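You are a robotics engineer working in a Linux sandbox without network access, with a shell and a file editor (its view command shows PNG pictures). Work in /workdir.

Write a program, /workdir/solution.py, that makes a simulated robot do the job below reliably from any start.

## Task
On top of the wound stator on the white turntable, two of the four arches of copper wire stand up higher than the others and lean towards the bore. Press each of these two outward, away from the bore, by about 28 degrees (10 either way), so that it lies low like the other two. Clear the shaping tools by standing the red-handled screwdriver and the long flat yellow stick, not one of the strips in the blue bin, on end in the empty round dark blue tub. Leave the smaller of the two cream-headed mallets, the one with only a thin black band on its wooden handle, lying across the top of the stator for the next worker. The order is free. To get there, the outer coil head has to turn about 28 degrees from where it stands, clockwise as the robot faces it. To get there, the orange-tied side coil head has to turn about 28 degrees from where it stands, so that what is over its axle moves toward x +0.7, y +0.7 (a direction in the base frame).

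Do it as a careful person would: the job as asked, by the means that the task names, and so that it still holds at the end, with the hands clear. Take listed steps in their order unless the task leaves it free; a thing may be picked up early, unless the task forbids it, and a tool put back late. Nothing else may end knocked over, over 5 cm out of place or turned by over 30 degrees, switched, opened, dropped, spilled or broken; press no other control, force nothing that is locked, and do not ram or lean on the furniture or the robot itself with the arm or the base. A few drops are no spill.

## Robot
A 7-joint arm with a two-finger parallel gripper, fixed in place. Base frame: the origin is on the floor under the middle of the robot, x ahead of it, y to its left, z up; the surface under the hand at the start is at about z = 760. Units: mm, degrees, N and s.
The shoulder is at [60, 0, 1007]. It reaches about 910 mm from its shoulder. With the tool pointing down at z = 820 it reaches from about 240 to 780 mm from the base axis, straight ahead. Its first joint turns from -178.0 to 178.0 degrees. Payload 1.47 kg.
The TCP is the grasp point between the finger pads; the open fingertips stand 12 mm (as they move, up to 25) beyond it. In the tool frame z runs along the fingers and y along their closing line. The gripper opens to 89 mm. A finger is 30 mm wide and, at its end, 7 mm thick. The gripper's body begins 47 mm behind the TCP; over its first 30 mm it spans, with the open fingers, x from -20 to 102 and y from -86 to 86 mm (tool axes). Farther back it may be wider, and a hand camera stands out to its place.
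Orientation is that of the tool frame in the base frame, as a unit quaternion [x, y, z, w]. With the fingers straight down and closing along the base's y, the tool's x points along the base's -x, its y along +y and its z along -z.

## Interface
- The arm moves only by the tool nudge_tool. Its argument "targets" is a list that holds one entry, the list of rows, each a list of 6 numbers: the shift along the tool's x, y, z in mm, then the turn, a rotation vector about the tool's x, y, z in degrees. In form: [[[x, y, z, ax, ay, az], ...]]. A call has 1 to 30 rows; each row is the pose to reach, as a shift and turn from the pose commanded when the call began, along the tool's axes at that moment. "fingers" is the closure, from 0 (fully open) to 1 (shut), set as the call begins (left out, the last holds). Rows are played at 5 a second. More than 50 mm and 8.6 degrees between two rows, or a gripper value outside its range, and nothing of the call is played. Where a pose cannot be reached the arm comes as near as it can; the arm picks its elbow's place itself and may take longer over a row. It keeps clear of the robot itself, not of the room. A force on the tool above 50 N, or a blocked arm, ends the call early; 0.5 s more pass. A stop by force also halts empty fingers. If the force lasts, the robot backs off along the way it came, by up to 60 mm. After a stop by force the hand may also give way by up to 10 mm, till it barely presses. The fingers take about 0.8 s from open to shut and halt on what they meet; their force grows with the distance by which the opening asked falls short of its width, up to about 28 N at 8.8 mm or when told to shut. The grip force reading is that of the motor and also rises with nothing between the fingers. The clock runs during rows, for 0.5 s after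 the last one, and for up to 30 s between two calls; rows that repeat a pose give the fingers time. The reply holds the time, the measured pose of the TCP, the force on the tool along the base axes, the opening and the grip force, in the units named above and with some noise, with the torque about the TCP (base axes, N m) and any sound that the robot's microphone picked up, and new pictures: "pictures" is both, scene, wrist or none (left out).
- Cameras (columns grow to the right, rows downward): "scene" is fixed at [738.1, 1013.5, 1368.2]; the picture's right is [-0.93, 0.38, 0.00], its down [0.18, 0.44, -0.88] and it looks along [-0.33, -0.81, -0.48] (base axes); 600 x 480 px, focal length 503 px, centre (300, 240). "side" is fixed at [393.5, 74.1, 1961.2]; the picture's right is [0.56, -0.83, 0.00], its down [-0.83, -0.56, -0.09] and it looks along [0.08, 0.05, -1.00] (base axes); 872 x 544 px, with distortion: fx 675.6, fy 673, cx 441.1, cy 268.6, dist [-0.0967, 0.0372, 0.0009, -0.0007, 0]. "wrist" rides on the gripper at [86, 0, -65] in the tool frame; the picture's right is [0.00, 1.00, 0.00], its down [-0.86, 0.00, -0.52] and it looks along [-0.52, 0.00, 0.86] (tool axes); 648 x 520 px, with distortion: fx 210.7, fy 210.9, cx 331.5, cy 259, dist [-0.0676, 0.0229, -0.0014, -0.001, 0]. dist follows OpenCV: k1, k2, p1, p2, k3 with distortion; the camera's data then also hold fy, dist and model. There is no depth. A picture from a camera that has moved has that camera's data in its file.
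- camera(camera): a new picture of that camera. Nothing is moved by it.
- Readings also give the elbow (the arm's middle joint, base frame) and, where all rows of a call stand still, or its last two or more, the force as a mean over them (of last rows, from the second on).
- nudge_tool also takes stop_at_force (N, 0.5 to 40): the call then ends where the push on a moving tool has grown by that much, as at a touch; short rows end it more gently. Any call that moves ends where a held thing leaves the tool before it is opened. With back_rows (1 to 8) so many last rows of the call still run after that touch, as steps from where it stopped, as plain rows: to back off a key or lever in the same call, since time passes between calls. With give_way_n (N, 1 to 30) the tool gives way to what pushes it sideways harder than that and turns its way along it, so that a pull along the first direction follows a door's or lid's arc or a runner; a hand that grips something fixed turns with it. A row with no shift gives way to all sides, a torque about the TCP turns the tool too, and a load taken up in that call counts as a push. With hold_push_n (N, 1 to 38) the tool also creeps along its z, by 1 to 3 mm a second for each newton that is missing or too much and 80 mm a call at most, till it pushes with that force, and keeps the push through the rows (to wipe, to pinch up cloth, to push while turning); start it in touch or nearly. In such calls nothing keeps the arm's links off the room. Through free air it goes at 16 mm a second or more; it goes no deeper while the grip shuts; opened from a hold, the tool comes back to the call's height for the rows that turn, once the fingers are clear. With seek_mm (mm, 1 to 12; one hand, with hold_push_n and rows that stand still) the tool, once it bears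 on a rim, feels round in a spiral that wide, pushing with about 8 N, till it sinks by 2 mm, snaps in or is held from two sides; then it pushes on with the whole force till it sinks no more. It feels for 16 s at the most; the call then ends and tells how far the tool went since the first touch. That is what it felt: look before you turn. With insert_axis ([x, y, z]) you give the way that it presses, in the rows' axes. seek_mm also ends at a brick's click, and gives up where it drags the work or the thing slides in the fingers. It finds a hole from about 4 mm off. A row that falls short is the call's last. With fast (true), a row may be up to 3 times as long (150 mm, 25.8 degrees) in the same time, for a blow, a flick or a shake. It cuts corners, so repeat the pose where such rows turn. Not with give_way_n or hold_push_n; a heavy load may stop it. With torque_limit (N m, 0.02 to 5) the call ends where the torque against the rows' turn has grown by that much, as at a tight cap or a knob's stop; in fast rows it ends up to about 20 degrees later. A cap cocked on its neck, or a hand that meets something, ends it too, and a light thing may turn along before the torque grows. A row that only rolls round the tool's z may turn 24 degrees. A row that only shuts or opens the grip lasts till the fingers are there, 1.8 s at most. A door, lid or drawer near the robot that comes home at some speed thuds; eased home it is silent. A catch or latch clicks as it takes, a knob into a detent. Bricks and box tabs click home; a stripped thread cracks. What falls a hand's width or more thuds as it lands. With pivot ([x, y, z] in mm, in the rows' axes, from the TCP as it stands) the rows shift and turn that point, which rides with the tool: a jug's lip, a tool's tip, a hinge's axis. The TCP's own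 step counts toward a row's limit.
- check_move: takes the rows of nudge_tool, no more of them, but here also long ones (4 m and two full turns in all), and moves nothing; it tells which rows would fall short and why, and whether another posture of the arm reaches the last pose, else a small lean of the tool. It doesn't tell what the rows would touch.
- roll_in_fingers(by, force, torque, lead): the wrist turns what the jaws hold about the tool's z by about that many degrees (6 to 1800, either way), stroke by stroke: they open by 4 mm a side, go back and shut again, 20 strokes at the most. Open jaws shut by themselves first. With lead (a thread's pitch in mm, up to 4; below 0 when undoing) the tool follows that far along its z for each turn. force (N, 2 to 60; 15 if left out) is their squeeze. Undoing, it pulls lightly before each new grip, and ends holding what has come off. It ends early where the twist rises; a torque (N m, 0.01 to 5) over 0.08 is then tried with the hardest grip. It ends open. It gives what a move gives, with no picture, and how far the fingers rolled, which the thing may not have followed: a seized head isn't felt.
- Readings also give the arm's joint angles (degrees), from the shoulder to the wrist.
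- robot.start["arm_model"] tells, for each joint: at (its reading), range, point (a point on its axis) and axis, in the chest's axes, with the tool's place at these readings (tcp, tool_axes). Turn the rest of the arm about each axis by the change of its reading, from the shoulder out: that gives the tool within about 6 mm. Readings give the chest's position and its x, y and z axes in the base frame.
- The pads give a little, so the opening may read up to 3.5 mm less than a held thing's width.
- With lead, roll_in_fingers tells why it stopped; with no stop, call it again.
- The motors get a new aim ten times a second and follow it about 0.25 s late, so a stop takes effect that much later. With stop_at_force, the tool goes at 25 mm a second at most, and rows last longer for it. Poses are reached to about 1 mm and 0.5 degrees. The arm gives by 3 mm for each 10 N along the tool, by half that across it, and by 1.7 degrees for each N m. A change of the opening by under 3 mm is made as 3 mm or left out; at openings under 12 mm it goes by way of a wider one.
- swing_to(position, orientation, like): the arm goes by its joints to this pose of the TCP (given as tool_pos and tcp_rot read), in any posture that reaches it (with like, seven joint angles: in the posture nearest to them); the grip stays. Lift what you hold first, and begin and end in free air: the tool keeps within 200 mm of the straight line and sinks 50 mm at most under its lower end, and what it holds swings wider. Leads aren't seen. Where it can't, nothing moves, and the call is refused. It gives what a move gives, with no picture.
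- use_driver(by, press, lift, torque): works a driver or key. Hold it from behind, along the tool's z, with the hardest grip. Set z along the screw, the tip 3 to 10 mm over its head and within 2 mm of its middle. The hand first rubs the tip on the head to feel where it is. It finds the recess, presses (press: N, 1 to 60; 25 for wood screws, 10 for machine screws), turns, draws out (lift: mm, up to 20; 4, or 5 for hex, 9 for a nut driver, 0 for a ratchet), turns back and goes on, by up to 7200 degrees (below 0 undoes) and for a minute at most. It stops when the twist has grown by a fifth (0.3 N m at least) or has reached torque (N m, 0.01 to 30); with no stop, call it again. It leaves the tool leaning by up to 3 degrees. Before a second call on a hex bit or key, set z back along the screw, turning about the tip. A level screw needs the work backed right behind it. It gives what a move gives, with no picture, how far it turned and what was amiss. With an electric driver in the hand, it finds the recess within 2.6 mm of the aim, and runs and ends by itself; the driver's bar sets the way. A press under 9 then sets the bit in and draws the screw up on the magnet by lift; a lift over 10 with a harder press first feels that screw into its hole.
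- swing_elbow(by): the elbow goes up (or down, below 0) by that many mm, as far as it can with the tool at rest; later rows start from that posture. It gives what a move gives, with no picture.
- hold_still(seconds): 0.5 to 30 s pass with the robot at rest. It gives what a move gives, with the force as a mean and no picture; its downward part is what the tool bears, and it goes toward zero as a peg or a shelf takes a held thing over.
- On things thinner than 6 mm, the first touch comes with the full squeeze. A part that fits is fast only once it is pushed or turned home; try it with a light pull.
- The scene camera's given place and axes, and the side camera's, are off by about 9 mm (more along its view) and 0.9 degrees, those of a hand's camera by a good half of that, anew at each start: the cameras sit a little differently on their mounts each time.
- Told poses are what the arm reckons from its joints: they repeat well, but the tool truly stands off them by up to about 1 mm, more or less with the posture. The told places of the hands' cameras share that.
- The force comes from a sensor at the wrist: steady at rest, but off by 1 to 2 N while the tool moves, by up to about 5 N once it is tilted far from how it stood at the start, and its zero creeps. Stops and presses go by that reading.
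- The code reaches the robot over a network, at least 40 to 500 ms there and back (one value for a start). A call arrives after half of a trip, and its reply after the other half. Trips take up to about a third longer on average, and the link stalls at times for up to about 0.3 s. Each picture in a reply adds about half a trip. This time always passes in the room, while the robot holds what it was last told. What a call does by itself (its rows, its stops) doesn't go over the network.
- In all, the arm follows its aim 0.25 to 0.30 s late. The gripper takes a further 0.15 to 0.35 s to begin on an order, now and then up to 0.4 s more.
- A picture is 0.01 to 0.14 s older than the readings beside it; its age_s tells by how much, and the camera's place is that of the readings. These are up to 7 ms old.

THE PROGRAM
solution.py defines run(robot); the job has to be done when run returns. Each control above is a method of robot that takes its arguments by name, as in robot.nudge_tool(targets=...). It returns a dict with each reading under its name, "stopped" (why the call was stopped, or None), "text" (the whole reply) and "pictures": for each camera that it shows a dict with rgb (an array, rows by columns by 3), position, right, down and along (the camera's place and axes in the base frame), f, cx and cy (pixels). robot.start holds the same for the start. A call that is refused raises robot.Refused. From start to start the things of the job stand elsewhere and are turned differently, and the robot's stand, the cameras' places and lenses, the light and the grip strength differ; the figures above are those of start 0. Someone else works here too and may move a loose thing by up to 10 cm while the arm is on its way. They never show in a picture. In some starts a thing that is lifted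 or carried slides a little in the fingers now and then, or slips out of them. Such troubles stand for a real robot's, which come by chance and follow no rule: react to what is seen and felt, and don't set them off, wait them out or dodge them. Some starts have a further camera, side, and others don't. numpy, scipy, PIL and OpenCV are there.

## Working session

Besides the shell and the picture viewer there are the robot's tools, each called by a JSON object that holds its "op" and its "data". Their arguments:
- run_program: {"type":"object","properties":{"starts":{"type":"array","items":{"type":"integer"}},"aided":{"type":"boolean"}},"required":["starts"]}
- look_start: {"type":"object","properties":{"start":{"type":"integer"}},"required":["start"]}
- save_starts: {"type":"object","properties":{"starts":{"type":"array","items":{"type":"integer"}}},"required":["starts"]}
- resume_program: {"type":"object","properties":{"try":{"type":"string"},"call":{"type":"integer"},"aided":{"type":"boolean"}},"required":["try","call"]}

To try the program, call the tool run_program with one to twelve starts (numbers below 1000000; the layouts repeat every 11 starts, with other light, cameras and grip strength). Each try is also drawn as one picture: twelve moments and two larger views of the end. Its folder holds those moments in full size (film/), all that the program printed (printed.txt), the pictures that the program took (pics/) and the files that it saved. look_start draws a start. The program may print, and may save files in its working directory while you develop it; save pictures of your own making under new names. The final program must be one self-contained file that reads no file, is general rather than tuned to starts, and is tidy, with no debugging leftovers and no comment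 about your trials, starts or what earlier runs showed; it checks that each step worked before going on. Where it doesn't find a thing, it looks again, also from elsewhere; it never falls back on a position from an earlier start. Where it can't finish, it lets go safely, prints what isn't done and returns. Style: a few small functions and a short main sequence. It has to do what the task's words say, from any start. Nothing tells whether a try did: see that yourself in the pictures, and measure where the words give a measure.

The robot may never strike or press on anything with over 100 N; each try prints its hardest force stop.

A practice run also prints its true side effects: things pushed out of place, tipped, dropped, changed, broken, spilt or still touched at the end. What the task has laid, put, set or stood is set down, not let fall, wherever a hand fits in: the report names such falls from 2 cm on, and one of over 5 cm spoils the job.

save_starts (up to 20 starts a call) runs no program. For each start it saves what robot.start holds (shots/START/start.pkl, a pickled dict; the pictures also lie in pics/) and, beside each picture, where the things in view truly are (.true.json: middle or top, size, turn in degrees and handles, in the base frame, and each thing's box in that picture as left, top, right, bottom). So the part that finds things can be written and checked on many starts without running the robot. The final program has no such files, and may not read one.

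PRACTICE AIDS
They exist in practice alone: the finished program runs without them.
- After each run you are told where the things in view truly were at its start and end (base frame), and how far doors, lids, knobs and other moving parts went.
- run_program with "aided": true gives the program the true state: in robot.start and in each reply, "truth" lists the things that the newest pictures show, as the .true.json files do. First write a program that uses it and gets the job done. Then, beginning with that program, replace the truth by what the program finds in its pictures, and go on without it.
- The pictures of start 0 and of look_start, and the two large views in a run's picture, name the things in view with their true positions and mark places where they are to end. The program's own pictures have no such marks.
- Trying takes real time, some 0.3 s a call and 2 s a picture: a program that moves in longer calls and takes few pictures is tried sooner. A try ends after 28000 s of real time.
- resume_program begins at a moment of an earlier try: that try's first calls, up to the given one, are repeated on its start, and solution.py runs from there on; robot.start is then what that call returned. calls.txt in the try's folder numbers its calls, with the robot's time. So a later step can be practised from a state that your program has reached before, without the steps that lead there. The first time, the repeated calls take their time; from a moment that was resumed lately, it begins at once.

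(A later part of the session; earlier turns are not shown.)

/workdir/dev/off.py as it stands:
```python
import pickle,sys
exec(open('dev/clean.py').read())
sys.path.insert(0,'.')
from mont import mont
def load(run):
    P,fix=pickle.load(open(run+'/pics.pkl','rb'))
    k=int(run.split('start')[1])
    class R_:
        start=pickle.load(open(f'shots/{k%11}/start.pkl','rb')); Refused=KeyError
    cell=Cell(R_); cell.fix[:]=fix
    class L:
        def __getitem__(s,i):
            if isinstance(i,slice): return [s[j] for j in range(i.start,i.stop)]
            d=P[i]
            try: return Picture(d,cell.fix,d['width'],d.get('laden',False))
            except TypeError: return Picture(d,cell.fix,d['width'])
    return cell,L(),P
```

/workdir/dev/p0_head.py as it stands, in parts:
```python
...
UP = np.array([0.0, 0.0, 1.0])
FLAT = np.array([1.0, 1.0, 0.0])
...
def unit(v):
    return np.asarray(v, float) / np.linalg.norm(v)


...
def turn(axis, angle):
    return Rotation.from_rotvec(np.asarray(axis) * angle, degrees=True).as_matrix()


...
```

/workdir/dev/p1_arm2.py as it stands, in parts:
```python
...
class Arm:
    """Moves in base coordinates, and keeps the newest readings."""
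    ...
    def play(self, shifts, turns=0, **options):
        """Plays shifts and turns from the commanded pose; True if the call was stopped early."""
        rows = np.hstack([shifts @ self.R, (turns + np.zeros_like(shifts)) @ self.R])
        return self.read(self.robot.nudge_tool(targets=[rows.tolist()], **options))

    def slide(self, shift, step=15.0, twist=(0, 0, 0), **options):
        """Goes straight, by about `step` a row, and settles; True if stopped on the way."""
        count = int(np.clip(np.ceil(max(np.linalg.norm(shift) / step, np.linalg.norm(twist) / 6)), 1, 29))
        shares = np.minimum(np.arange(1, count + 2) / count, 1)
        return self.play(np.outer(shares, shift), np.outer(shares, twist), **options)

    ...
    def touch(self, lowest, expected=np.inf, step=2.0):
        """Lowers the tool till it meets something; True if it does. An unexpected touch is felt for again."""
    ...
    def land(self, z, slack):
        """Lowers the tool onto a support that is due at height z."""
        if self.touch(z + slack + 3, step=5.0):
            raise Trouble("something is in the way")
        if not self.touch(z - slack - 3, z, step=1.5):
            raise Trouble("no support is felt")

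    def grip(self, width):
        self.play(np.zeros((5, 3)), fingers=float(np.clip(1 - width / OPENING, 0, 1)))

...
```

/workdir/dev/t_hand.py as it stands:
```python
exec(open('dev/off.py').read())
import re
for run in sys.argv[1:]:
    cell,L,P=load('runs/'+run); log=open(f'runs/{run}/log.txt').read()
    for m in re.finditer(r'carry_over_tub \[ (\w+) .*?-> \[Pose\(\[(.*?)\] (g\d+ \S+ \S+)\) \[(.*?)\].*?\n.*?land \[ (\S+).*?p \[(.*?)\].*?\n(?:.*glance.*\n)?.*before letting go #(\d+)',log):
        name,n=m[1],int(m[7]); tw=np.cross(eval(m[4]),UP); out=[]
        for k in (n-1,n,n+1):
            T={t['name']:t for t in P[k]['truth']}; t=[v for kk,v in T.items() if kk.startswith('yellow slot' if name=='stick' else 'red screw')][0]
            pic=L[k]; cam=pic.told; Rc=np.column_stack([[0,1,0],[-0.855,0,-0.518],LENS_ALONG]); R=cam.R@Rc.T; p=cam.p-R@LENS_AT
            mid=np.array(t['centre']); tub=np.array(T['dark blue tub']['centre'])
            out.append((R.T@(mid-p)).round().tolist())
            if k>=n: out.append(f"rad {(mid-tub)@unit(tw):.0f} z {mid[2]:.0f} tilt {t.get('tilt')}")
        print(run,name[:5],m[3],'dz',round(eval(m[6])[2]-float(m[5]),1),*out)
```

{"op": "run_program", "data": {"starts": [23,24,26,30,31,32,33,34], "aided": true}}

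```text
start 23: the program ran to its end; ended at 373 s after 207 calls; force stops 0; side effects: none; picture: runs/026_start23/film.png
truly, at the start (base frame, mm): outer coil head middle [501.0, 118.0, 971.0], turned to -28.0 degrees (shut -30.0, open 14.0); orange-tied side coil head middle [494.0, 174.0, 973.0], turned to -28.0 degrees (shut -30.0, open 14.0); red screwdriver middle [311.0, 441.0, 769.0], turned -123.0 degrees; dark blue tub middle [453.0, 377.0, 803.0], turned -88.0 degrees; yellow slot stick middle [486.0, 537.0, 769.0], turned -85.0 degrees; small nylon mallet middle [521.0, -54.0, 774.0], turned -154.0 degrees; wound stator middle [468.0, 148.0, 872.0], turned -135.0 degrees; untied side coil head middle [438.0, 118.0, 964.0], turned to -0.0 degrees (shut -30.0, open 14.0); inner coil head middle [438.0, 182.0, 964.0], turned to -0.0 degrees (shut -30.0, open 36.0); turntable middle [470.0, 150.0, 776.0], turned to 0.0 degrees (shut 0.0, open 360.0); thread offcut middle [290.0, 127.0, 761.0]; insulation paper strip middle [432.0, -49.0, 760.0], its own corners [[376.0, -33.0, 760.0], [375.0, -42.0, 760.0], [488.0, -65.0, 760.0], [490.0, -56.0, 760.0]], 100% lying open
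truly, at the end (base frame, mm): outer coil head middle [511.0, 113.0, 962.0], turned to -0.5 degrees (shut -30.0, open 14.0); orange-tied side coil head middle [500.0, 182.0, 966.0], turned to -5.1 degrees (shut -30.0, open 14.0); red screwdriver middle [454.0, 376.0, 841.0], turned -2.0 degrees; dark blue tub middle [453.0, 378.0, 803.0], turned -87.0 degrees; yellow slot stick middle [413.0, 388.0, 835.0], turned 164.0 degrees; small nylon mallet middle [472.0, 126.0, 982.0], turned -86.0 degrees; wound stator middle [468.0, 148.0, 872.0], turned -133.0 degrees; untied side coil head middle [439.0, 117.0, 964.0], turned to -0.2 degrees (shut -30.0, open 14.0); inner coil head middle [437.0, 180.0, 964.0], turned to -0.2 degrees (shut -30.0, open 36.0); turntable middle [470.0, 150.0, 776.0], turned to 2.5 degrees (shut 0.0, open 360.0); insulation paper strip middle [647.0, 116.0, 760.0], its own corners [[652.0, 171.0, 760.0], [635.0, 62.0, 760.0], [641.0, 61.0, 760.0], [659.0, 170.0, 760.0]], 100% lying open; nylon shaping mandrel middle [726.0, 283.0, 832.0], turned -90.0 degrees; insulation paper strip middle [432.0, -49.0, 760.0], its own corners [[376.0, -33.0, 760.0], [375.0, -42.0, 760.0], [488.0, -65.0, 760.0], [490.0, -56.0, 760.0]], 100% lying open
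truly, parts that move: outer coil head turns from -30 (shut) to 14 (open) degrees: -28 at the start, -28 to -0.5 on the way, -0.5 at the end; orange-tied side coil head turns from -30 (shut) to 14 (open) degrees: -28 at the start, -28 to -5.1 on the way, -5.1 at the end; untied side coil head turns from -30 (shut) to 14 (open) degrees: -0 at the start, -0.3 to -0 on the way, -0.2 at the end; inner coil head turns from -30 (shut) to 36 (open) degrees: -0 at the start, -0.2 to -0 on the way, -0.2 at the end; turntable turns from 0 (shut) to 360 (open) degrees: 0 at the start, -1.5 to 4.1 on the way, 2.5 at the end; long-nose pliers handle turns from 0 (shut) to 32 (open) degrees: 0 at the start, 0 to 0 on the way, 0 at the end; cradle roller turns from 0 (shut) to 360 (open) degrees: -0 at the start, -0 to -0 on the way, -0 at the end; tongs arm turns from 0 (shut) to 17 (open) degrees: -0 at the start, -0 to -0 on the way, -0 at the end

start 24: the program ran to its end; ended at 386 s after 205 calls; force stops 0; side effects: none; picture: runs/026_start24/film.png
truly, at the start (base frame, mm): outer coil head middle [501.0, 118.0, 971.0], turned to -28.0 degrees (shut -30.0, open 14.0); orange-tied side coil head middle [494.0, 174.0, 973.0], turned to -28.0 degrees (shut -30.0, open 14.0); red screwdriver middle [304.0, 431.0, 769.0], turned 66.0 degrees; dark blue tub middle [430.0, 360.0, 803.0], turned -90.0 degrees; yellow slot stick middle [486.0, 537.0, 769.0], turned -85.0 degrees; small nylon mallet middle [521.0, -54.0, 774.0], turned -154.0 degrees; wound stator middle [468.0, 148.0, 872.0], turned -135.0 degrees; inner coil head middle [438.0, 182.0, 964.0], turned to -0.0 degrees (shut -30.0, open 36.0); untied side coil head middle [438.0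, 118.0, 964.0], turned to -0.0 degrees (shut -30.0, open 14.0)
truly, at the end (base frame, mm): outer coil head middle [509.0, 110.0, 962.0], turned to -0.1 degrees (shut -30.0, open 14.0); orange-tied side coil head middle [502.0, 181.0, 965.0], turned to -3.9 degrees (shut -30.0, open 14.0); red screwdriver middle [436.0, 358.0, 841.0], turned -30.0 degrees; dark blue tub middle [430.0, 360.0, 803.0], turned -90.0 degrees; yellow slot stick middle [395.0, 368.0, 830.0], turned 164.0 degrees; small nylon mallet middle [471.0, 126.0, 982.0], turned -93.0 degrees; wound stator middle [468.0, 148.0, 872.0], turned -136.0 degrees; untied side coil head middle [438.0, 118.0, 964.0], turned to -0.2 degrees (shut -30.0, open 14.0); inner coil head middle [439.0, 182.0, 964.0], turned to -0.2 degrees (shut -30.0, open 36.0); turntable middle [470.0, 150.0, 776.0], turned to -0.7 degrees (shut 0.0, open 360.0); turntable base middle [470.0, 150.0, 765.0], turned -90.0 degrees; insulation paper strip middle [647.0, 116.0, 760.0], its own corners [[652.0, 171.0, 760.0], [635.0, 62.0, 760.0], [641.0, 61.0, 760.0], [659.0, 170.0, 760.0]], 100% lying open; nylon shaping mandrel middle [726.0, 283.0, 832.0], turned -90.0 degrees; insulation paper strip middle [432.0, -49.0, 760.0], its own corners [[376.0, -33.0, 760.0], [375.0, -42.0, 760.0], [488.0, -65.0, 760.0], [490.0, -56.0, 760.0]], 100% lying open
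truly, parts that move: outer coil head turns from -30 (shut) to 14 (open) degrees: -28 at the start, -28 to -0.1 on the way, -0.1 at the end; orange-tied side coil head turns from -30 (shut) to 14 (open) degrees: -28 at the start, -28 to -3.9 on the way, -3.9 at the end; inner coil head turns from -30 (shut) to 36 (open) degrees: -0 at the start, -0.2 to -0 on the way, -0.2 at the end; untied side coil head turns from -30 (shut) to 14 (open) degrees: -0 at the start, -0.3 to -0 on the way, -0.2 at the end; turntable turns from 0 (shut) to 360 (open) degrees: 0 at the start, -3 to 3.8 on the way, -0.7 at the end; cradle roller turns from 0 (shut) to 360 (open) degrees: -0 at the start, -0 to -0 on the way, -0 at the end; tongs arm turns from 0 (shut) to 17 (open) degrees: -0 at the start, -0 to -0 on the way, -0 at the end; cradle roller turns from 0 (shut) to 360 (open) degrees: -0 at the start, -0 to -0 on the way, -0 at the end

start 26: the program ran to its end; ended at 445 s after 214 calls; force stops 0; side effects: none; picture: runs/026_start26/film.png
truly, at the start (base frame, mm): outer coil head middle [438.0, -412.0, 971.0], turned to -28.0 degrees (shut -30.0, open 14.0); orange-tied side coil head middle [473.0, -367.0, 973.0], turned to -28.0 degrees (shut -30.0, open 14.0); red screwdriver middle [482.0, -84.0, 769.0], turned -134.0 degrees; dark blue tub middle [555.0, -214.0, 803.0], turned 148.0 degrees; yellow slot stick middle [724.0, -105.0, 769.0], turned -130.0 degrees; small nylon mallet middle [330.0, -548.0, 774.0], turned 161.0 degrees; wound stator middle [435.0, -368.0, 872.0], turned -180.0 degrees; untied side coil head middle [393.0, -368.0, 964.0], turned to -0.0 degrees (shut -30.0, open 14.0); inner coil head middle [438.0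, -323.0, 964.0], turned to -0.0 degrees (shut -30.0, open 36.0); insulation paper strip middle [271.0, -482.0, 760.0], its own corners [[243.0, -431.0, 760.0], [235.0, -436.0, 760.0], [299.0, -532.0, 760.0], [307.0, -527.0, 760.0]], 100% lying open; turntable middle [438.0, -368.0, 776.0], turned to 0.0 degrees (shut 0.0, open 360.0); turntable base middle [438.0, -368.0, 765.0], turned -135.0 degrees; thread offcut middle [295.0, -257.0, 761.0]
truly, at the end (base frame, mm): outer coil head middle [440.0, -423.0, 962.0], turned to -0.7 degrees (shut -30.0, open 14.0); orange-tied side coil head middle [482.0, -367.0, 966.0], turned to -5.9 degrees (shut -30.0, open 14.0); red screwdriver middle [554.0, -209.0, 841.0], turned -106.0 degrees; dark blue tub middle [555.0, -211.0, 803.0], turned 152.0 degrees; yellow slot stick middle [512.0, -202.0, 836.0], turned 169.0 degrees; small nylon mallet middle [421.0, -385.0, 983.0], turned -138.0 degrees; wound stator middle [436.0, -368.0, 872.0], turned -179.0 degrees; untied side coil head middle [393.0, -369.0, 964.0], turned to -0.3 degrees (shut -30.0, open 14.0); inner coil head middle [438.0, -323.0, 964.0], turned to -0.2 degrees (shut -30.0, open 36.0); turntable middle [439.0, -368.0, 776.0], turned to 1.4 degrees (shut 0.0, open 360.0); turntable base middle [439.0, -368.0, 765.0], turned -135.0 degrees; insulation paper strip middle [271.0, -482.0, 760.0], its own corners [[243.0, -431.0, 760.0], [235.0, -436.0, 760.0], [299.0, -532.0, 760.0], [307.0, -527.0, 760.0]], 100% lying open; thread offcut middle [295.0, -257.0, 761.0]; insulation paper strip middle [539.0, -517.0, 760.0], its own corners [[582.0, -482.0, 760.0], [493.0, -546.0, 760.0], [497.0, -552.0, 760.0], [586.0, -487.0, 760.0]], 100% lying open
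truly, parts that move: outer coil head turns from -30 (shut) to 14 (open) degrees: -28 at the start, -28 to -0.7 on the way, -0.7 at the end; orange-tied side coil head turns from -30 (shut) to 14 (open) degrees: -28 at the start, -28 to -5.9 on the way, -5.9 at the end; untied side coil head turns from -30 (shut) to 14 (open) degrees: -0 at the start, -0.3 to -0 on the way, -0.3 at the end; inner coil head turns from -30 (shut) to 36 (open) degrees: -0 at the start, -0.2 to -0 on the way, -0.2 at the end; turntable turns from 0 (shut) to 360 (open) degrees: 0 at the start, -4.8 to 3.7 on the way, 1.4 at the end; cradle roller turns from 0 (shut) to 360 (open) degrees: -0 at the start, -0 to -0 on the way, -0 at the end; cradle roller turns from 0 (shut) to 360 (open) degrees: -0 at the start, -0 to -0 on the way, -0 at the end; cradle roller turns from 0 (shut) to 360 (open) degrees: -0 at the start, -0 to -0 on the way, -0 at the end

start 30: the program ran to its end; ended at 402 s after 209 calls; force stops 0; side effects: none; picture: runs/026_start30/film.png
truly, at the start (base frame, mm): outer coil head middle [438.0, -271.0, 971.0], turned to -28.0 degrees (shut -30.0, open 14.0); orange-tied side coil head middle [473.0, -226.0, 973.0], turned to -28.0 degrees (shut -30.0, open 14.0); red screwdriver middle [570.0, 103.0, 769.0], turned -46.0 degrees; dark blue tub middle [535.0, -35.0, 803.0], turned -106.0 degrees; yellow slot stick middle [724.0, 37.0, 769.0], turned -130.0 degrees; small nylon mallet middle [330.0, -407.0, 774.0], turned 161.0 degrees; wound stator middle [435.0, -226.0, 872.0], turned -180.0 degrees; untied side coil head middle [393.0, -226.0, 964.0], turned to -0.0 degrees (shut -30.0, open 14.0); inner coil head middle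 [438.0, -181.0, 964.0], turned to -0.0 degrees (shut -30.0, open 36.0); turntable middle [438.0, -226.0, 776.0], turned to 0.0 degrees (shut 0.0, open 360.0); turntable base middle [438.0, -226.0, 765.0], turned -135.0 degrees; thread offcut middle [295.0, -115.0, 761.0]; insulation paper strip middle [271.0, -340.0, 760.0], its own corners [[242.0, -290.0, 760.0], [235.0, -295.0, 760.0], [299.0, -391.0, 760.0], [307.0, -386.0, 760.0]], 100% lying open
truly, at the end (base frame, mm): outer coil head middle [438.0, -282.0, 961.0], turned to 1.5 degrees (shut -30.0, open 14.0); orange-tied side coil head middle [484.0, -227.0, 964.0], turned to -1.4 degrees (shut -30.0, open 14.0); red screwdriver middle [534.0, -33.0, 841.0], turned -92.0 degrees; dark blue tub middle [534.0, -35.0, 803.0], turned -106.0 degrees; yellow slot stick middle [498.0, -13.0, 836.0], turned 151.0 degrees; small nylon mallet middle [421.0, -244.0, 982.0], turned -137.0 degrees; wound stator middle [435.0, -226.0, 872.0], turned 180.0 degrees; untied side coil head middle [393.0, -226.0, 964.0], turned to -0.2 degrees (shut -30.0, open 14.0); inner coil head middle [439.0, -182.0, 964.0], turned to -0.2 degrees (shut -30.0, open 36.0); turntable middle [439.0, -226.0, 776.0], turned to -0.4 degrees (shut 0.0, open 360.0); turntable base middle [439.0, -226.0, 765.0], turned -135.0 degrees; insulation paper strip middle [539.0, -375.0, 760.0], its own corners [[582.0, -340.0, 760.0], [493.0, -405.0, 760.0], [497.0, -410.0, 760.0], [586.0, -346.0, 760.0]], 100% lying open; nylon shaping mandrel middle [714.0, -313.0, 832.0], turned -135.0 degrees; insulation paper strip middle [271.0, -340.0, 760.0], its own corners [[242.0, -290.0, 760.0], [235.0, -295.0, 760.0], [299.0, -391.0, 760.0], [307.0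, -386.0, 760.0]], 100% lying open
truly, parts that move: outer coil head turns from -30 (shut) to 14 (open) degrees: -28 at the start, -28 to 1.5 on the way, 1.5 at the end; orange-tied side coil head turns from -30 (shut) to 14 (open) degrees: -28 at the start, -28 to -1.4 on the way, -1.4 at the end; untied side coil head turns from -30 (shut) to 14 (open) degrees: -0 at the start, -0.3 to -0 on the way, -0.2 at the end; inner coil head turns from -30 (shut) to 36 (open) degrees: -0 at the start, -0.2 to -0 on the way, -0.2 at the end; turntable turns from 0 (shut) to 360 (open) degrees: 0 at the start, -2.9 to 3 on the way, -0.4 at the end; cradle roller turns from 0 (shut) to 360 (open) degrees: -0 at the start, -0 to -0 on the way, -0 at the end; tongs arm turns from 0 (shut) to 17 (open) degrees: -0 at the start, -0 to -0 on the way, -0 at the end; cradle roller turns from 0 (shut) to 360 (open) degrees: -0 at the start, -0 to -0 on the way, -0 at the end

start 31: the program ran to its end; ended at 432 s after 237 calls; force stops 0; side effects: none; picture: runs/026_start31/film.png
truly, at the start (base frame, mm): outer coil head middle [509.0, -341.0, 971.0], turned to -28.0 degrees (shut -30.0, open 14.0); orange-tied side coil head middle [543.0, -297.0, 973.0], turned to -28.0 degrees (shut -30.0, open 14.0); red screwdriver middle [548.0, -17.0, 769.0], turned -148.0 degrees; dark blue tub middle [629.0, -120.0, 803.0], turned -135.0 degrees; yellow slot stick middle [794.0, -34.0, 769.0], turned -130.0 degrees; small nylon mallet middle [401.0, -478.0, 774.0], turned 161.0 degrees; wound stator middle [506.0, -297.0, 872.0], turned -180.0 degrees; untied side coil head middle [464.0, -297.0, 964.0], turned to -0.0 degrees (shut -30.0, open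 14.0); inner coil head middle [509.0, -252.0, 964.0], turned to -0.0 degrees (shut -30.0, open 36.0)
truly, at the end (base frame, mm): outer coil head middle [504.0, -351.0, 963.0], turned to -2.8 degrees (shut -30.0, open 14.0); orange-tied side coil head middle [556.0, -302.0, 962.0], turned to 3.7 degrees (shut -30.0, open 14.0); red screwdriver middle [629.0, -127.0, 841.0], turned -90.0 degrees; dark blue tub middle [629.0, -122.0, 803.0], turned -137.0 degrees; yellow slot stick middle [590.0, -122.0, 832.0], turned -175.0 degrees; small nylon mallet middle [491.0, -310.0, 982.0], turned -153.0 degrees; wound stator middle [506.0, -297.0, 872.0], turned 174.0 degrees; untied side coil head middle [464.0, -292.0, 964.0], turned to -0.4 degrees (shut -30.0, open 14.0); inner coil head middle [514.0, -253.0, 964.0], turned to -0.2 degrees (shut -30.0, open 36.0); turntable middle [509.0, -297.0, 776.0], turned to -6.1 degrees (shut 0.0, open 360.0); turntable base middle [509.0, -297.0, 765.0], turned -135.0 degrees; insulation paper strip middle [342.0, -411.0, 760.0], its own corners [[313.0, -360.0, 760.0], [306.0, -365.0, 760.0], [370.0, -462.0, 760.0], [378.0, -457.0, 760.0]], 100% lying open; insulation paper strip middle [610.0, -446.0, 760.0], its own corners [[653.0, -411.0, 760.0], [563.0, -476.0, 760.0], [567.0, -481.0, 760.0], [657.0, -417.0, 760.0]], 100% lying open; thread offcut middle [365.0, -186.0, 761.0]
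truly, parts that move: outer coil head turns from -30 (shut) to 14 (open) degrees: -28 at the start, -28 to -2.8 on the way, -2.8 at the end; orange-tied side coil head turns from -30 (shut) to 14 (open) degrees: -28 at the start, -28 to 3.8 on the way, 3.7 at the end; untied side coil head turns from -30 (shut) to 14 (open) degrees: -0 at the start, -0.4 to -0 on the way, -0.4 at the end; inner coil head turns from -30 (shut) to 36 (open) degrees: -0 at the start, -0.2 to -0 on the way, -0.2 at the end; turntable turns from 0 (shut) to 360 (open) degrees: 0 at the start, -6.5 to 3.8 on the way, -6.1 at the end; long-nose pliers handle turns from 0 (shut) to 32 (open) degrees: 0 at the start, 0 to 0 on the way, 0 at the end; cradle roller turns from 0 (shut) to 360 (open) degrees: -0 at the start, -0 to -0 on the way, -0 at the end; tongs arm turns from 0 (shut) to 17 (open) degrees: -0 at the start, -0 to -0 on the way, -0 at the end

start 32: the program ran to its end; ended at 403 s after 224 calls; force stops 0; side effects: none; picture: runs/026_start32/film.png
truly, at the start (base frame, mm): outer coil head middle [551.0, 118.0, 971.0], turned to -28.0 degrees (shut -30.0, open 14.0); orange-tied side coil head middle [544.0, 174.0, 973.0], turned to -28.0 degrees (shut -30.0, open 14.0); red screwdriver middle [338.0, 334.0, 769.0], turned -113.0 degrees; dark blue tub middle [455.0, 331.0, 803.0], turned -90.0 degrees; yellow slot stick middle [536.0, 537.0, 769.0], turned -85.0 degrees; small nylon mallet middle [571.0, -54.0, 774.0], turned -154.0 degrees; wound stator middle [518.0, 148.0, 872.0], turned -135.0 degrees; inner coil head middle [488.0, 182.0, 964.0], turned to -0.0 degrees (shut -30.0, open 36.0); untied side coil head middle [488.0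, 118.0, 964.0], turned to -0.0 degrees (shut -30.0, open 14.0)
truly, at the end (base frame, mm): outer coil head middle [562.0, 114.0, 963.0], turned to -1.7 degrees (shut -30.0, open 14.0); orange-tied side coil head middle [549.0, 184.0, 965.0], turned to -4.3 degrees (shut -30.0, open 14.0); red screwdriver middle [456.0, 328.0, 841.0], turned -35.0 degrees; dark blue tub middle [455.0, 330.0, 803.0], turned -92.0 degrees; yellow slot stick middle [412.0, 331.0, 835.0], turned -180.0 degrees; small nylon mallet middle [524.0, 127.0, 982.0], turned -81.0 degrees; wound stator middle [518.0, 148.0, 872.0], turned -131.0 degrees; untied side coil head middle [491.0, 116.0, 964.0], turned to -0.3 degrees (shut -30.0, open 14.0); inner coil head middle [486.0, 179.0, 964.0], turned to -0.2 degrees (shut -30.0, open 36.0); turntable middle [520.0, 150.0, 776.0], turned to 4.5 degrees (shut 0.0, open 360.0); turntable base middle [520.0, 150.0, 765.0], turned -90.0 degrees; insulation paper strip middle [482.0, -49.0, 760.0], its own corners [[426.0, -34.0, 760.0], [425.0, -42.0, 760.0], [538.0, -65.0, 760.0], [540.0, -56.0, 760.0]], 100% lying open; insulation paper strip middle [697.0, 116.0, 760.0], its own corners [[702.0, 171.0, 760.0], [685.0, 62.0, 760.0], [691.0, 61.0, 760.0], [709.0, 170.0, 760.0]], 100% lying open; thread offcut middle [340.0, 127.0, 761.0]
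truly, parts that move: outer coil head turns from -30 (shut) to 14 (open) degrees: -28 at the start, -28 to -1.7 on the way, -1.7 at the end; orange-tied side coil head turns from -30 (shut) to 14 (open) degrees: -28 at the start, -28 to -4.3 on the way, -4.3 at the end; inner coil head turns from -30 (shut) to 36 (open) degrees: -0 at the start, -0.2 to -0 on the way, -0.2 at the end; untied side coil head turns from -30 (shut) to 14 (open) degrees: -0 at the start, -0.3 to -0 on the way, -0.3 at the end; turntable turns from 0 (shut) to 360 (open) degrees: 0 at the start, -3.3 to 4.5 on the way, 4.5 at the end; cradle roller turns from 0 (shut) to 360 (open) degrees: -0 at the start, -0 to -0 on the way, -0 at the end; tongs arm turns from 0 (shut) to 17 (open) degrees: -0 at the start, -0 to -0 on the way, -0 at the end; cradle roller turns from 0 (shut) to 360 (open) degrees: -0 at the start, -0 to -0 on the way, -0 at the end

start 33: the program ran to its end; ended at 384 s after 222 calls; force stops 0; side effects: none; picture: runs/026_start33/film.png
truly, at the start (base frame, mm): outer coil head middle [551.0, 68.0, 971.0], turned to -28.0 degrees (shut -30.0, open 14.0); orange-tied side coil head middle [544.0, 124.0, 973.0], turned to -28.0 degrees (shut -30.0, open 14.0); red screwdriver middle [394.0, 444.0, 769.0], turned 2.0 degrees; dark blue tub middle [462.0, 310.0, 803.0], turned 91.0 degrees; yellow slot stick middle [536.0, 487.0, 769.0], turned -85.0 degrees; small nylon mallet middle [571.0, -104.0, 774.0], turned -154.0 degrees; wound stator middle [518.0, 98.0, 872.0], turned -135.0 degrees; untied side coil head middle [488.0, 68.0, 964.0], turned to -0.0 degrees (shut -30.0, open 14.0); inner coil head middle [488.0, 132.0,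 964.0], turned to -0.0 degrees (shut -30.0, open 36.0); insulation paper strip middle [482.0, -99.0, 760.0], its own corners [[426.0, -84.0, 760.0], [424.0, -92.0, 760.0], [538.0, -115.0, 760.0], [540.0, -106.0, 760.0]], 100% lying open; thread offcut middle [340.0, 77.0, 761.0]
truly, at the end (base frame, mm): outer coil head middle [562.0, 64.0, 962.0], turned to 0.6 degrees (shut -30.0, open 14.0); orange-tied side coil head middle [549.0, 134.0, 964.0], turned to -1.3 degrees (shut -30.0, open 14.0); red screwdriver middle [459.0, 308.0, 841.0], turned 114.0 degrees; dark blue tub middle [458.0, 308.0, 803.0], turned 89.0 degrees; yellow slot stick middle [417.0, 299.0, 836.0], turned -167.0 degrees; small nylon mallet middle [526.0, 76.0, 981.0], turned -81.0 degrees; wound stator middle [518.0, 98.0, 872.0], turned -130.0 degrees; untied side coil head middle [491.0, 65.0, 964.0], turned to -0.2 degrees (shut -30.0, open 14.0); inner coil head middle [486.0, 129.0, 964.0], turned to -0.1 degrees (shut -30.0, open 36.0); turntable middle [520.0, 100.0, 776.0], turned to 4.6 degrees (shut 0.0, open 360.0); turntable base middle [520.0, 100.0, 765.0], turned -90.0 degrees; insulation paper strip middle [482.0, -99.0, 760.0], its own corners [[426.0, -84.0, 760.0], [424.0, -92.0, 760.0], [538.0, -115.0, 760.0], [540.0, -106.0, 760.0]], 100% lying open; insulation paper strip middle [697.0, 66.0, 760.0], its own corners [[702.0, 121.0, 760.0], [685.0, 12.0, 760.0], [691.0, 11.0, 760.0], [709.0, 120.0, 760.0]], 100% lying open; thread offcut middle [340.0, 77.0, 761.0]
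truly, parts that move: outer coil head turns from -30 (shut) to 14 (open) degrees: -28 at the start, -28 to 0.6 on the way, 0.6 at the end; orange-tied side coil head turns from -30 (shut) to 14 (open) degrees: -28 at the start, -28 to -1.3 on the way, -1.3 at the end; untied side coil head turns from -30 (shut) to 14 (open) degrees: -0 at the start, -0.3 to -0 on the way, -0.2 at the end; inner coil head turns from -30 (shut) to 36 (open) degrees: -0 at the start, -0.1 to -0 on the way, -0.1 at the end; turntable turns from 0 (shut) to 360 (open) degrees: 0 at the start, -2.6 to 5.4 on the way, 4.6 at the end; cradle roller turns from 0 (shut) to 360 (open) degrees: -0 at the start, -0 to -0 on the way, -0 at the end; tongs arm turns from 0 (shut) to 17 (open) degrees: -0 at the start, -0 to -0 on the way, -0 at the end; cradle roller turns from 0 (shut) to 360 (open) degrees: -0 at the start, -0 to -0 on the way, -0 at the end

start 34: the program ran to its end; ended at 416 s after 209 calls; force stops 0; side effects: none; picture: runs/026_start34/film.png
truly, at the start (base frame, mm): outer coil head middle [501.0, 118.0, 971.0], turned to -28.0 degrees (shut -30.0, open 14.0); orange-tied side coil head middle [494.0, 174.0, 973.0], turned to -28.0 degrees (shut -30.0, open 14.0); red screwdriver middle [311.0, 441.0, 769.0], turned -123.0 degrees; dark blue tub middle [453.0, 377.0, 803.0], turned -88.0 degrees; yellow slot stick middle [486.0, 537.0, 769.0], turned -85.0 degrees; small nylon mallet middle [521.0, -54.0, 774.0], turned -154.0 degrees; wound stator middle [468.0, 148.0, 872.0], turned -135.0 degrees; inner coil head middle [438.0, 182.0, 964.0], turned to -0.0 degrees (shut -30.0, open 36.0); untied side coil head middle [438.0, 118.0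, 964.0], turned to -0.0 degrees (shut -30.0, open 14.0)
truly, at the end (base frame, mm): outer coil head middle [509.0, 111.0, 962.0], turned to -0.9 degrees (shut -30.0, open 14.0); orange-tied side coil head middle [501.0, 181.0, 965.0], turned to -4.3 degrees (shut -30.0, open 14.0); red screwdriver middle [451.0, 376.0, 841.0], turned -3.0 degrees; dark blue tub middle [453.0, 377.0, 803.0], turned -88.0 degrees; yellow slot stick middle [412.0, 387.0, 836.0], turned 165.0 degrees; small nylon mallet middle [469.0, 126.0, 983.0], turned -96.0 degrees; wound stator middle [468.0, 148.0, 872.0], turned -135.0 degrees; untied side coil head middle [438.0, 118.0, 964.0], turned to -0.3 degrees (shut -30.0, open 14.0); inner coil head middle [439.0, 181.0, 964.0], turned to -0.2 degrees (shut -30.0, open 36.0); turntable middle [470.0, 150.0, 776.0], turned to 0.1 degrees (shut 0.0, open 360.0); turntable base middle [470.0, 150.0, 765.0], turned -90.0 degrees; insulation paper strip middle [647.0, 116.0, 760.0], its own corners [[652.0, 171.0, 760.0], [635.0, 62.0, 760.0], [641.0, 61.0, 760.0], [659.0, 170.0, 760.0]], 100% lying open; nylon shaping mandrel middle [726.0, 283.0, 832.0], turned -90.0 degrees; insulation paper strip middle [432.0, -49.0, 760.0], its own corners [[376.0, -33.0, 760.0], [375.0, -42.0, 760.0], [488.0, -65.0, 760.0], [490.0, -56.0, 760.0]], 100% lying open
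truly, parts that move: outer coil head turns from -30 (shut) to 14 (open) degrees: -28 at the start, -28 to -0.9 on the way, -0.9 at the end; orange-tied side coil head turns from -30 (shut) to 14 (open) degrees: -28 at the start, -28 to -4.3 on the way, -4.3 at the end; inner coil head turns from -30 (shut) to 36 (open) degrees: -0 at the start, -0.2 to -0 on the way, -0.2 at the end; untied side coil head turns from -30 (shut) to 14 (open) degrees: -0 at the start, -0.3 to -0 on the way, -0.3 at the end; turntable turns from 0 (shut) to 360 (open) degrees: 0 at the start, -1.1 to 4.2 on the way, 0.1 at the end; cradle roller turns from 0 (shut) to 360 (open) degrees: -0 at the start, -0 to -0 on the way, -0 at the end; tongs arm turns from 0 (shut) to 17 (open) degrees: -0 at the start, -0 to -0 on the way, -0 at the end; cradle roller turns from 0 (shut) to 360 (open) degrees: -0 at the start, -0 to -0 on the way, -0 at the end
```

```bash
cd /workdir; python dev/t_hand.py $(cd runs; ls -d 026_*) | sed 's/^026_start//; s/\.0\b//g'; grep -h "!!\|stop:\|refused\|swing off" runs/026_*/log.txt | cut -c1-200; grep -c "" runs/026_*/log.txt | tr '\n' ' '; grep -h "arch" runs/026_start31/log.txt runs/026_start26/log.txt| cut -c1-120
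```

```text
23 screw g83 az30 camz-1 dz -0.6 [31, 0, 25] [31, -0, 25] rad -0 z 842 tilt 90 [32, -1, 25] rad 0 z 841 tilt 90
23 stick g95 az-15 camz1 dz -1 [-40, -0, 16] [-40, -0, 16] rad 43 z 836 tilt 96 [-41, -1, 19] rad 41 z 835 tilt 104
24 screw g94 az-0 camz1 dz 0.2 [-34, 1, 20] [-35, 0, 20] rad -3 z 842 tilt 92 [-36, 0, 23] rad -6 z 841 tilt 90
24 stick g95 az-15 camz1 dz -0.1 [-41, -0, 17] [-41, 0, 16] rad 43 z 836 tilt 96 [-49, 1, 24] rad 36 z 830 tilt 115
26 screw g93 az-75 camz1 dz -0.2 [-33, 0, 16] [-33, 0, 17] rad 1 z 842 tilt 89 [-35, 0, 16] rad 2 z 841 tilt 90
26 stick g84 az-15 camz-1 dz -1.4 [39, 0, 25] [38, 0, 26] rad 43 z 836 tilt 95 [38, 0, 26] rad 44 z 836 tilt 96
30 screw g94 az-60 camz1 dz -0.2 [-34, 1, 17] [-33, 0, 18] rad 0 z 843 tilt 89 [-35, -0, 17] rad 1 z 841 tilt 90
30 stick g66 az-30 camz-0.9 dz -0.8 [37, 1, 46] [37, 0, 46] rad 42 z 837 tilt 97 [37, 0, 46] rad 42 z 836 tilt 97
31 screw g94 az-60 camz1 dz 1.9 [-35, -0, 19] [-35, 1, 19] rad -3 z 843 tilt 92 [-37, 1, 21] rad -5 z 841 tilt 90
31 stick g75 az-0 camz-1 dz -3 [37, 0, 35] [34, -1, 35] rad 43 z 836 tilt 97 [38, 0, 41] rad 39 z 832 tilt 112
32 screw g85 az-0 camz1 dz -0.8 [-32, 1, 24] [-33, 0, 26] rad -1 z 842 tilt 91 [-33, 0, 27] rad -2 z 841 tilt 90
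32 stick g85 az-0 camz1 dz -1.7 [-40, 1, 25] [-40, 0, 26] rad 43 z 836 tilt 96 [-41, 1, 28] rad 43 z 835 tilt 101
33 screw g84 az-0 camz1 dz 0.3 [-34, -1, 24] [-34, -0, 24] rad -1 z 842 tilt 90 [-35, -0, 25] rad -1 z 841 tilt 90
33 stick g83 az15 camz-1 dz -1.8 [39, -2, 26] [38, 0, 25] rad 43 z 836 tilt 94 [38, 1, 26] rad 42 z 836 tilt 94
34 screw g83 az30 camz-1 dz -0.2 [32, -1, 26] [31, -0, 25] rad 1 z 843 tilt 89 [33, 0, 25] rad 2 z 841 tilt 90
34 stick g96 az-15 camz1 dz -0.2 [-40, 0, 16] [-40, -0, 16] rad 42 z 837 tilt 96 [-41, -1, 17] rad 42 z 836 tilt 98
41.6   refused swing, glided Pose([383, -201, 1060] g41 az-28 camz0.7) [-21.9, -49.8, -11.1, 158.5, -10.6, 29.9, 2.5]
runs/026_start23/log.txt:67 runs/026_start24/log.txt:67 runs/026_start26/log.txt:67 runs/026_start30/log.txt:68 runs/026_start31/log.txt:69 runs/026_start32/log.txt:67 runs/026_start33/log.txt:67 runs/026_start34/log.txt:67 65.4 arch_height [ 71.9 -108.1] -> 976.2 | p [522.4, -250.2, 1042.3] F [-0.1, 0.3, 0.3] w 0.0
87.2 press_arch [ -108.1 50 976.2] -> None | p [484.7, -365.2, 1033.1] F [0.0, 0.2, 0.4] w 0.0
108.6 press_arch [ -18.1 44 973.5] -> None | p [566.8, -319.4, 1030.0] F [0.1, 0.0, 0.4] w 0.0
119.3 arch_height [ -108.1 -18.1] -> 975.9 | p [490.1, -348.9, 1041.7] F [0.3, 0.0, 0.3] w 0.0
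127.9 arch_height [ -18.1 -18.1] -> 981.8 | p [555.6, -315.9, 1041.7] F [0.6, -0.1, 0.5] w 0.0
148.8 press_arch [ -18.1 50 975.7] -> None | p [572.5, -321.6, 1027.8] F [0.0, -0.2, 0.8] w 0.0
157.8 arch_height [ -18.1 -18.1] -> 974.7 | p [555.7, -315.6, 1041.9] F [-0.1, -0.2, 0.6] w 0.0
71.7 arch_height [ 87.0 -93.0] -> 975.4 | p [438.5, -317.0, 1041.8] F [0.0, -0.1, -0.1] w 0.0
97.5 press_arch [ -93.0 50 975.4] -> None | p [432.6, -438.8, 1035.2] F [0.0, 0.0, -0.3] w 0.0
122.3 press_arch [ -3.0 44 972.7] -> None | p [500.1, -371.6, 1031.9] F [0.1, -0.2, -0.1] w 0.0
133.1 arch_height [ -93.0 -3.0] -> 972.1 | p [433.4, -420.9, 1042.0] F [0.0, -0.3, -0.2] w 0.0
142.6 arch_height [ -3.0 -3.0] -> 979.9 | p [487.8, -371.7, 1041.7] F [0.0, -0.3, -0.1] w 0.0
```

```bash
cd /workdir; grep "carry_over_tub \[ stick" runs/026_start24/log.txt | cut -c1-60; T=$(grep "carry_over_tub \[ stick" runs/026_start24/log.txt | cut -d' ' -f1); grep -B1 -A2 " $T s" runs/026_start24/calls.txt
cat > dev/x3.py <<'E'

def run(robot):
    arm = Arm(robot)
    T = {}
    toward = -unit(arm.R[:, 2] * FLAT); hinge = np.cross(UP, toward)
    def look():
        arm.play(np.zeros((1, 3)), pictures="wrist")
        for t in arm.reply["truth"]: T[t["name"]] = t
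        s, tub = T["yellow slot stick"], T["dark blue tub"]
        d = np.array(s["centre"]) - tub["centre"]
        return d @ toward, s["tilt"] - 90, np.array(s["centre"], float), d @ hinge
    arm.land(arm.p[2] - 110, 12)
    rad, tilt, mid, side = look()
    S = turn(hinge, tilt); rel = S.T @ arm.R, S.T @ (arm.p - mid)
    res = {}
    for offset, top, lift, how in TRIALS:
        lean = np.degrees(np.arctan((top - offset) / 81))
        arm.slide(UP * 3)
        rad, tilt, mid, side = look()
        foot = mid - 72.5 * (turn(hinge, tilt) @ UP)
        now = rad - 72.5 * np.sin(np.radians(tilt))
        p = foot + turn(hinge, -tilt) @ (arm.p - foot) + (offset - now) * toward - side * hinge
        arm.slide(p - arm.p, 3, -hinge * tilt)
        arm.touch(arm.p[2] - 12, arm.p[2] - 3, step=1.5)
        rad, tilt, mid, side = look()
        foot = mid - 72.5 * (turn(hinge, tilt) @ UP)
        arm.slide(UP * lift, twist=lean * hinge, pivot=(arm.R.T @ (foot - arm.p)).tolist())
        if how == 't': arm.touch(arm.p[2] - 8, arm.p[2] - lift, step=1.0)
        a = look()
        arm.grip(arm.width + 4)
        arm.grip(arm.width + 18)
        rad, tilt, mid, side = look()
        res.setdefault((offset, top, lift, how), []).append(f"{a[0]:.0f}/{a[1]:.0f}>{tilt:.0f}")
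        if tilt > 35: break
        S = turn(hinge, tilt)
        arm.slide(mid + S @ rel[1] - arm.p, 4, Rotation.from_matrix(S @ rel[0] @ arm.R.T).as_rotvec(degrees=True))
        arm.grip(0)
    for k, v in res.items(): print(*k, *v)
E
cp solution.py /tmp/sol_dev.py; cat dev/p0_head.py dev/p1_arm2.py > solution.py; echo "TRIALS=[(34,top,lift,how) for _ in range(4) for top in (42,44,46) for lift,how in ((1,''),(0,''),(-0.7,''),(1,'t'))]" >> solution.py; cat dev/x3.py >> solution.py
```

```text
274.6 carry_over_tub [ stick foot72.5 Pose([490, 498, 787] g
149 273.1 s swing_to
150 274.6 s nudge_tool
151 279.2 s nudge_tool
152 282.7 s nudge_tool
```

{"op": "resume_program", "data": {"try": "026_start24", "call": 150, "aided": true}}

```text
start 24: the program ran to its end; ended at 684 s after 272 calls; force stops 2, the hardest at 68 N; side effects: none; picture: runs/027_start24/film.png
truly, at the start (base frame, mm): outer coil head middle [501.0, 118.0, 971.0], turned to -28.0 degrees (shut -30.0, open 14.0); orange-tied side coil head middle [494.0, 174.0, 973.0], turned to -28.0 degrees (shut -30.0, open 14.0); red screwdriver middle [304.0, 431.0, 769.0], turned 66.0 degrees; dark blue tub middle [430.0, 360.0, 803.0], turned -90.0 degrees; yellow slot stick middle [486.0, 537.0, 769.0], turned -85.0 degrees; small nylon mallet middle [521.0, -54.0, 774.0], turned -154.0 degrees; wound stator middle [468.0, 148.0, 872.0], turned -135.0 degrees; inner coil head middle [438.0, 182.0, 964.0], turned to -0.0 degrees (shut -30.0, open 36.0); untied side coil head middle [438.0, 118.0, 964.0], turned to -0.0 degrees (shut -30.0, open 14.0)
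truly, at the end (base frame, mm): outer coil head middle [509.0, 110.0, 962.0], turned to -0.1 degrees (shut -30.0, open 14.0); orange-tied side coil head middle [502.0, 181.0, 965.0], turned to -3.9 degrees (shut -30.0, open 14.0); red screwdriver middle [448.0, 358.0, 841.0], turned -37.0 degrees; dark blue tub middle [424.0, 362.0, 803.0], turned -90.0 degrees; yellow slot stick middle [397.0, 370.0, 824.0], turned 163.0 degrees; small nylon mallet middle [521.0, -54.0, 774.0], turned -154.0 degrees; wound stator middle [468.0, 148.0, 872.0], turned -136.0 degrees; orange tie scrap middle [372.0, 527.0, 760.0], its own corners [[367.0, 543.0, 760.0], [367.0, 528.0, 760.0], [377.0, 511.0, 760.0], [376.0, 543.0, 760.0]], 100% lying open; flat file middle [449.0, 551.0, 767.0], turned -7.0 degrees; paper offcut middle [550.0, 436.0, 760.0], its own corners [[547.0, 448.0, 760.0], [545.0, 424.0, 760.0], [553.0, 424.0, 760.0], [555.0, 447.0, 760.0]], 100% lying open; inner coil head middle [439.0, 182.0, 964.0], turned to -0.2 degrees (shut -30.0, open 36.0); bent paper strip middle [572.0, 329.0, 760.0], its own corners [[551.0, 346.0, 760.0], [569.0, 289.0, 760.0], [577.0, 292.0, 760.0], [598.0, 352.0, 760.0]], 100% lying open; cradle roller middle [589.0, 487.0, 792.0], turned to -0.0 degrees (shut 0.0, open 360.0); turntable middle [470.0, 150.0, 776.0], turned to -0.7 degrees (shut 0.0, open 360.0); turntable base middle [470.0, 150.0, 765.0], turned -90.0 degrees; thread offcut middle [290.0, 127.0, 761.0]
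truly, parts that move: outer coil head turns from -30 (shut) to 14 (open) degrees: -28 at the start, -28 to -0.1 on the way, -0.1 at the end; orange-tied side coil head turns from -30 (shut) to 14 (open) degrees: -28 at the start, -28 to -3.9 on the way, -3.9 at the end; inner coil head turns from -30 (shut) to 36 (open) degrees: -0 at the start, -0.2 to -0 on the way, -0.2 at the end; untied side coil head turns from -30 (shut) to 14 (open) degrees: -0 at the start, -0.3 to -0 on the way, -0.2 at the end; turntable turns from 0 (shut) to 360 (open) degrees: 0 at the start, -3 to 3.8 on the way, -0.7 at the end; cradle roller turns from 0 (shut) to 360 (open) degrees: -0 at the start, -0 to -0 on the way, -0 at the end; tongs arm turns from 0 (shut) to 17 (open) degrees: -0 at the start, -0 to -0 on the way, -0 at the end; cradle roller turns from 0 (shut) to 360 (open) degrees: -0 at the start, -0 to -0 on the way, -0 at the end
34 42 1  41/5>6 41/6>7
34 42 0  41/6>7 42/5>6
34 42 -0.7  41/6>7 40/6>8
34 42 1 t 41/6>6 41/5>6
34 44 1  42/7>8 42/8>8
34 44 0  42/7>25 42/7>7
34 44 -0.7  34/15>27 42/7>8
34 44 1 t 39/28>30 42/7>8
34 46 1  27/25>34 43/8>8
34 46 0  42/10>12 42/9>36
34 46 -0.7  42/8>35
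34 46 1 t 41/11>12
```

```bash
cd /workdir; sed -i 's/if tilt > 35: break/if tilt > 18: break/' dev/x3.py; cat dev/p0_head.py dev/p1_arm2.py > solution.py; echo "TRIALS=[(foot,top,0.5,'') for top in (42,41,40,39,38,43) for foot in (34,37,31) for _ in range(2)]" >> solution.py; cat dev/x3.py >> solution.py
```

```text
(no output)
```

{"op": "resume_program", "data": {"try": "026_start24", "call": 150, "aided": true}}

```text
start 24: the program ran to its end; ended at 493 s after 114 calls; force stops 1, the hardest at 55 N; side effects: sleeve tub tipped; mandrel tipped; mandrel was pushed out of place; sleeve tub was pushed out of place; paper strip was pushed out of place; picture: runs/028_start24/film.png
truly, at the start (base frame, mm): outer coil head middle [501.0, 118.0, 971.0], turned to -28.0 degrees (shut -30.0, open 14.0); orange-tied side coil head middle [494.0, 174.0, 973.0], turned to -28.0 degrees (shut -30.0, open 14.0); red screwdriver middle [304.0, 431.0, 769.0], turned 66.0 degrees; dark blue tub middle [430.0, 360.0, 803.0], turned -90.0 degrees; yellow slot stick middle [486.0, 537.0, 769.0], turned -85.0 degrees; small nylon mallet middle [521.0, -54.0, 774.0], turned -154.0 degrees; wound stator middle [468.0, 148.0, 872.0], turned -135.0 degrees; inner coil head middle [438.0, 182.0, 964.0], turned to -0.0 degrees (shut -30.0, open 36.0); untied side coil head middle [438.0, 118.0, 964.0], turned to -0.0 degrees (shut -30.0, open 14.0)
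truly, at the end (base frame, mm): outer coil head middle [509.0, 110.0, 962.0], turned to -0.1 degrees (shut -30.0, open 14.0); orange-tied side coil head middle [502.0, 181.0, 965.0], turned to -3.9 degrees (shut -30.0, open 14.0); red screwdriver middle [750.0, 320.0, 773.0], turned -8.0 degrees; dark blue tub middle [709.0, 324.0, 806.0], turned -96.0 degrees; yellow slot stick middle [747.0, 338.0, 769.0], turned -8.0 degrees; small nylon mallet middle [521.0, -54.0, 774.0], turned -154.0 degrees; wound stator middle [468.0, 148.0, 872.0], turned -136.0 degrees; nylon shaping mandrel middle [826.0, 257.0, 815.0], turned -101.0 degrees; bent paper strip middle [627.0, 324.0, 760.0], its own corners [[601.0, 316.0, 760.0], [658.0, 298.0, 760.0], [661.0, 307.0, 760.0], [624.0, 358.0, 760.0]], 100% lying open; long-nose pliers handle middle [781.0, 162.0, 766.0], turned to 0.0 degrees (shut 0.0, open 32.0); insulation paper strip middle [647.0, 116.0, 760.0], its own corners [[652.0, 171.0, 760.0], [635.0, 62.0, 760.0], [641.0, 61.0, 760.0], [659.0, 170.0, 760.0]], 100% lying open; long-nose pliers middle [800.0, 134.0, 766.0], turned -106.0 degrees; cradle roller middle [666.0, 432.0, 792.0], turned to -0.0 degrees (shut 0.0, open 360.0); copper coil middle [919.0, 222.0, 794.0], turned -80.0 degrees; tangled tie cord middle [780.0, 438.0, 766.0]; copper coil middle [912.0, 225.0, 766.0], turned -86.0 degrees
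truly, parts that move: outer coil head turns from -30 (shut) to 14 (open) degrees: -28 at the start, -28 to -0.1 on the way, -0.1 at the end; orange-tied side coil head turns from -30 (shut) to 14 (open) degrees: -28 at the start, -28 to -3.9 on the way, -3.9 at the end; inner coil head turns from -30 (shut) to 36 (open) degrees: -0 at the start, -0.2 to -0 on the way, -0.2 at the end; untied side coil head turns from -30 (shut) to 14 (open) degrees: -0 at the start, -0.2 to -0 on the way, -0.2 at the end; cradle roller turns from 0 (shut) to 360 (open) degrees: -0 at the start, -0 to -0 on the way, -0 at the end; turntable turns from 0 (shut) to 360 (open) degrees: -0.7 at the start, -0.7 to -0.7 on the way, -0.7 at the end; tongs arm turns from 0 (shut) to 17 (open) degrees: -0 at the start, -0 to -0 on the way, -0 at the end; cradle roller turns from 0 (shut) to 360 (open) degrees: -0 at the start, -0 to -0 on the way, -0 at the end
34 42 0.5  40/5>6 41/6>7
37 42 0.5  41/3>3 4/-42>-42
31 42 0.5  -16/-44>-44 -15/-45>-45
34 41 0.5  -13/-46>-46 -26/-40>-40
37 41 0.5  -33/63>63
```

```bash
cd /workdir; cp /tmp/sol_dev.py solution.py; ls runs/028_start24/pics | grep png | head -30 | tr '\n' ' '; python - <<'E'
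import glob,cv2,numpy as np
fs=sorted(glob.glob('runs/028_start24/pics/*wrist*.png'))
print(len(fs))
sel=fs[-37:][10:22] if len(fs)>=37 else fs[8:20]
ims=[]
for f in sel:
    im=cv2.resize(cv2.imread(f)[120:480,170:490],None,fx=0.85,fy=0.85); cv2.putText(im,f.split('/')[-1][:4],(5,18),0,0.6,(0,255,255),2); ims.append(im)
cv2.imwrite('v/h.png',np.vstack([np.hstack(ims[:6]),np.hstack(ims[6:])]))
E
```

```text
186_wrist.png 188_wrist.png 192_wrist.png 194_wrist.png 197_wrist.png 201_wrist.png 205_wrist.png 207_wrist.png 210_wrist.png 214_wrist.png 218_wrist.png 220_wrist.png 223_wrist.png 227_wrist.png 232_wrist.png 234_wrist.png 237_wrist.png 242_wrist.png 246_wrist.png 248_wrist.png 251_wrist.png 256_wrist.png 260_wrist.png 263_wrist.png 266_wrist.png 270_wrist.png 275_wrist.png 277_wrist.png 280_wrist.png 284_wrist.png 37
```

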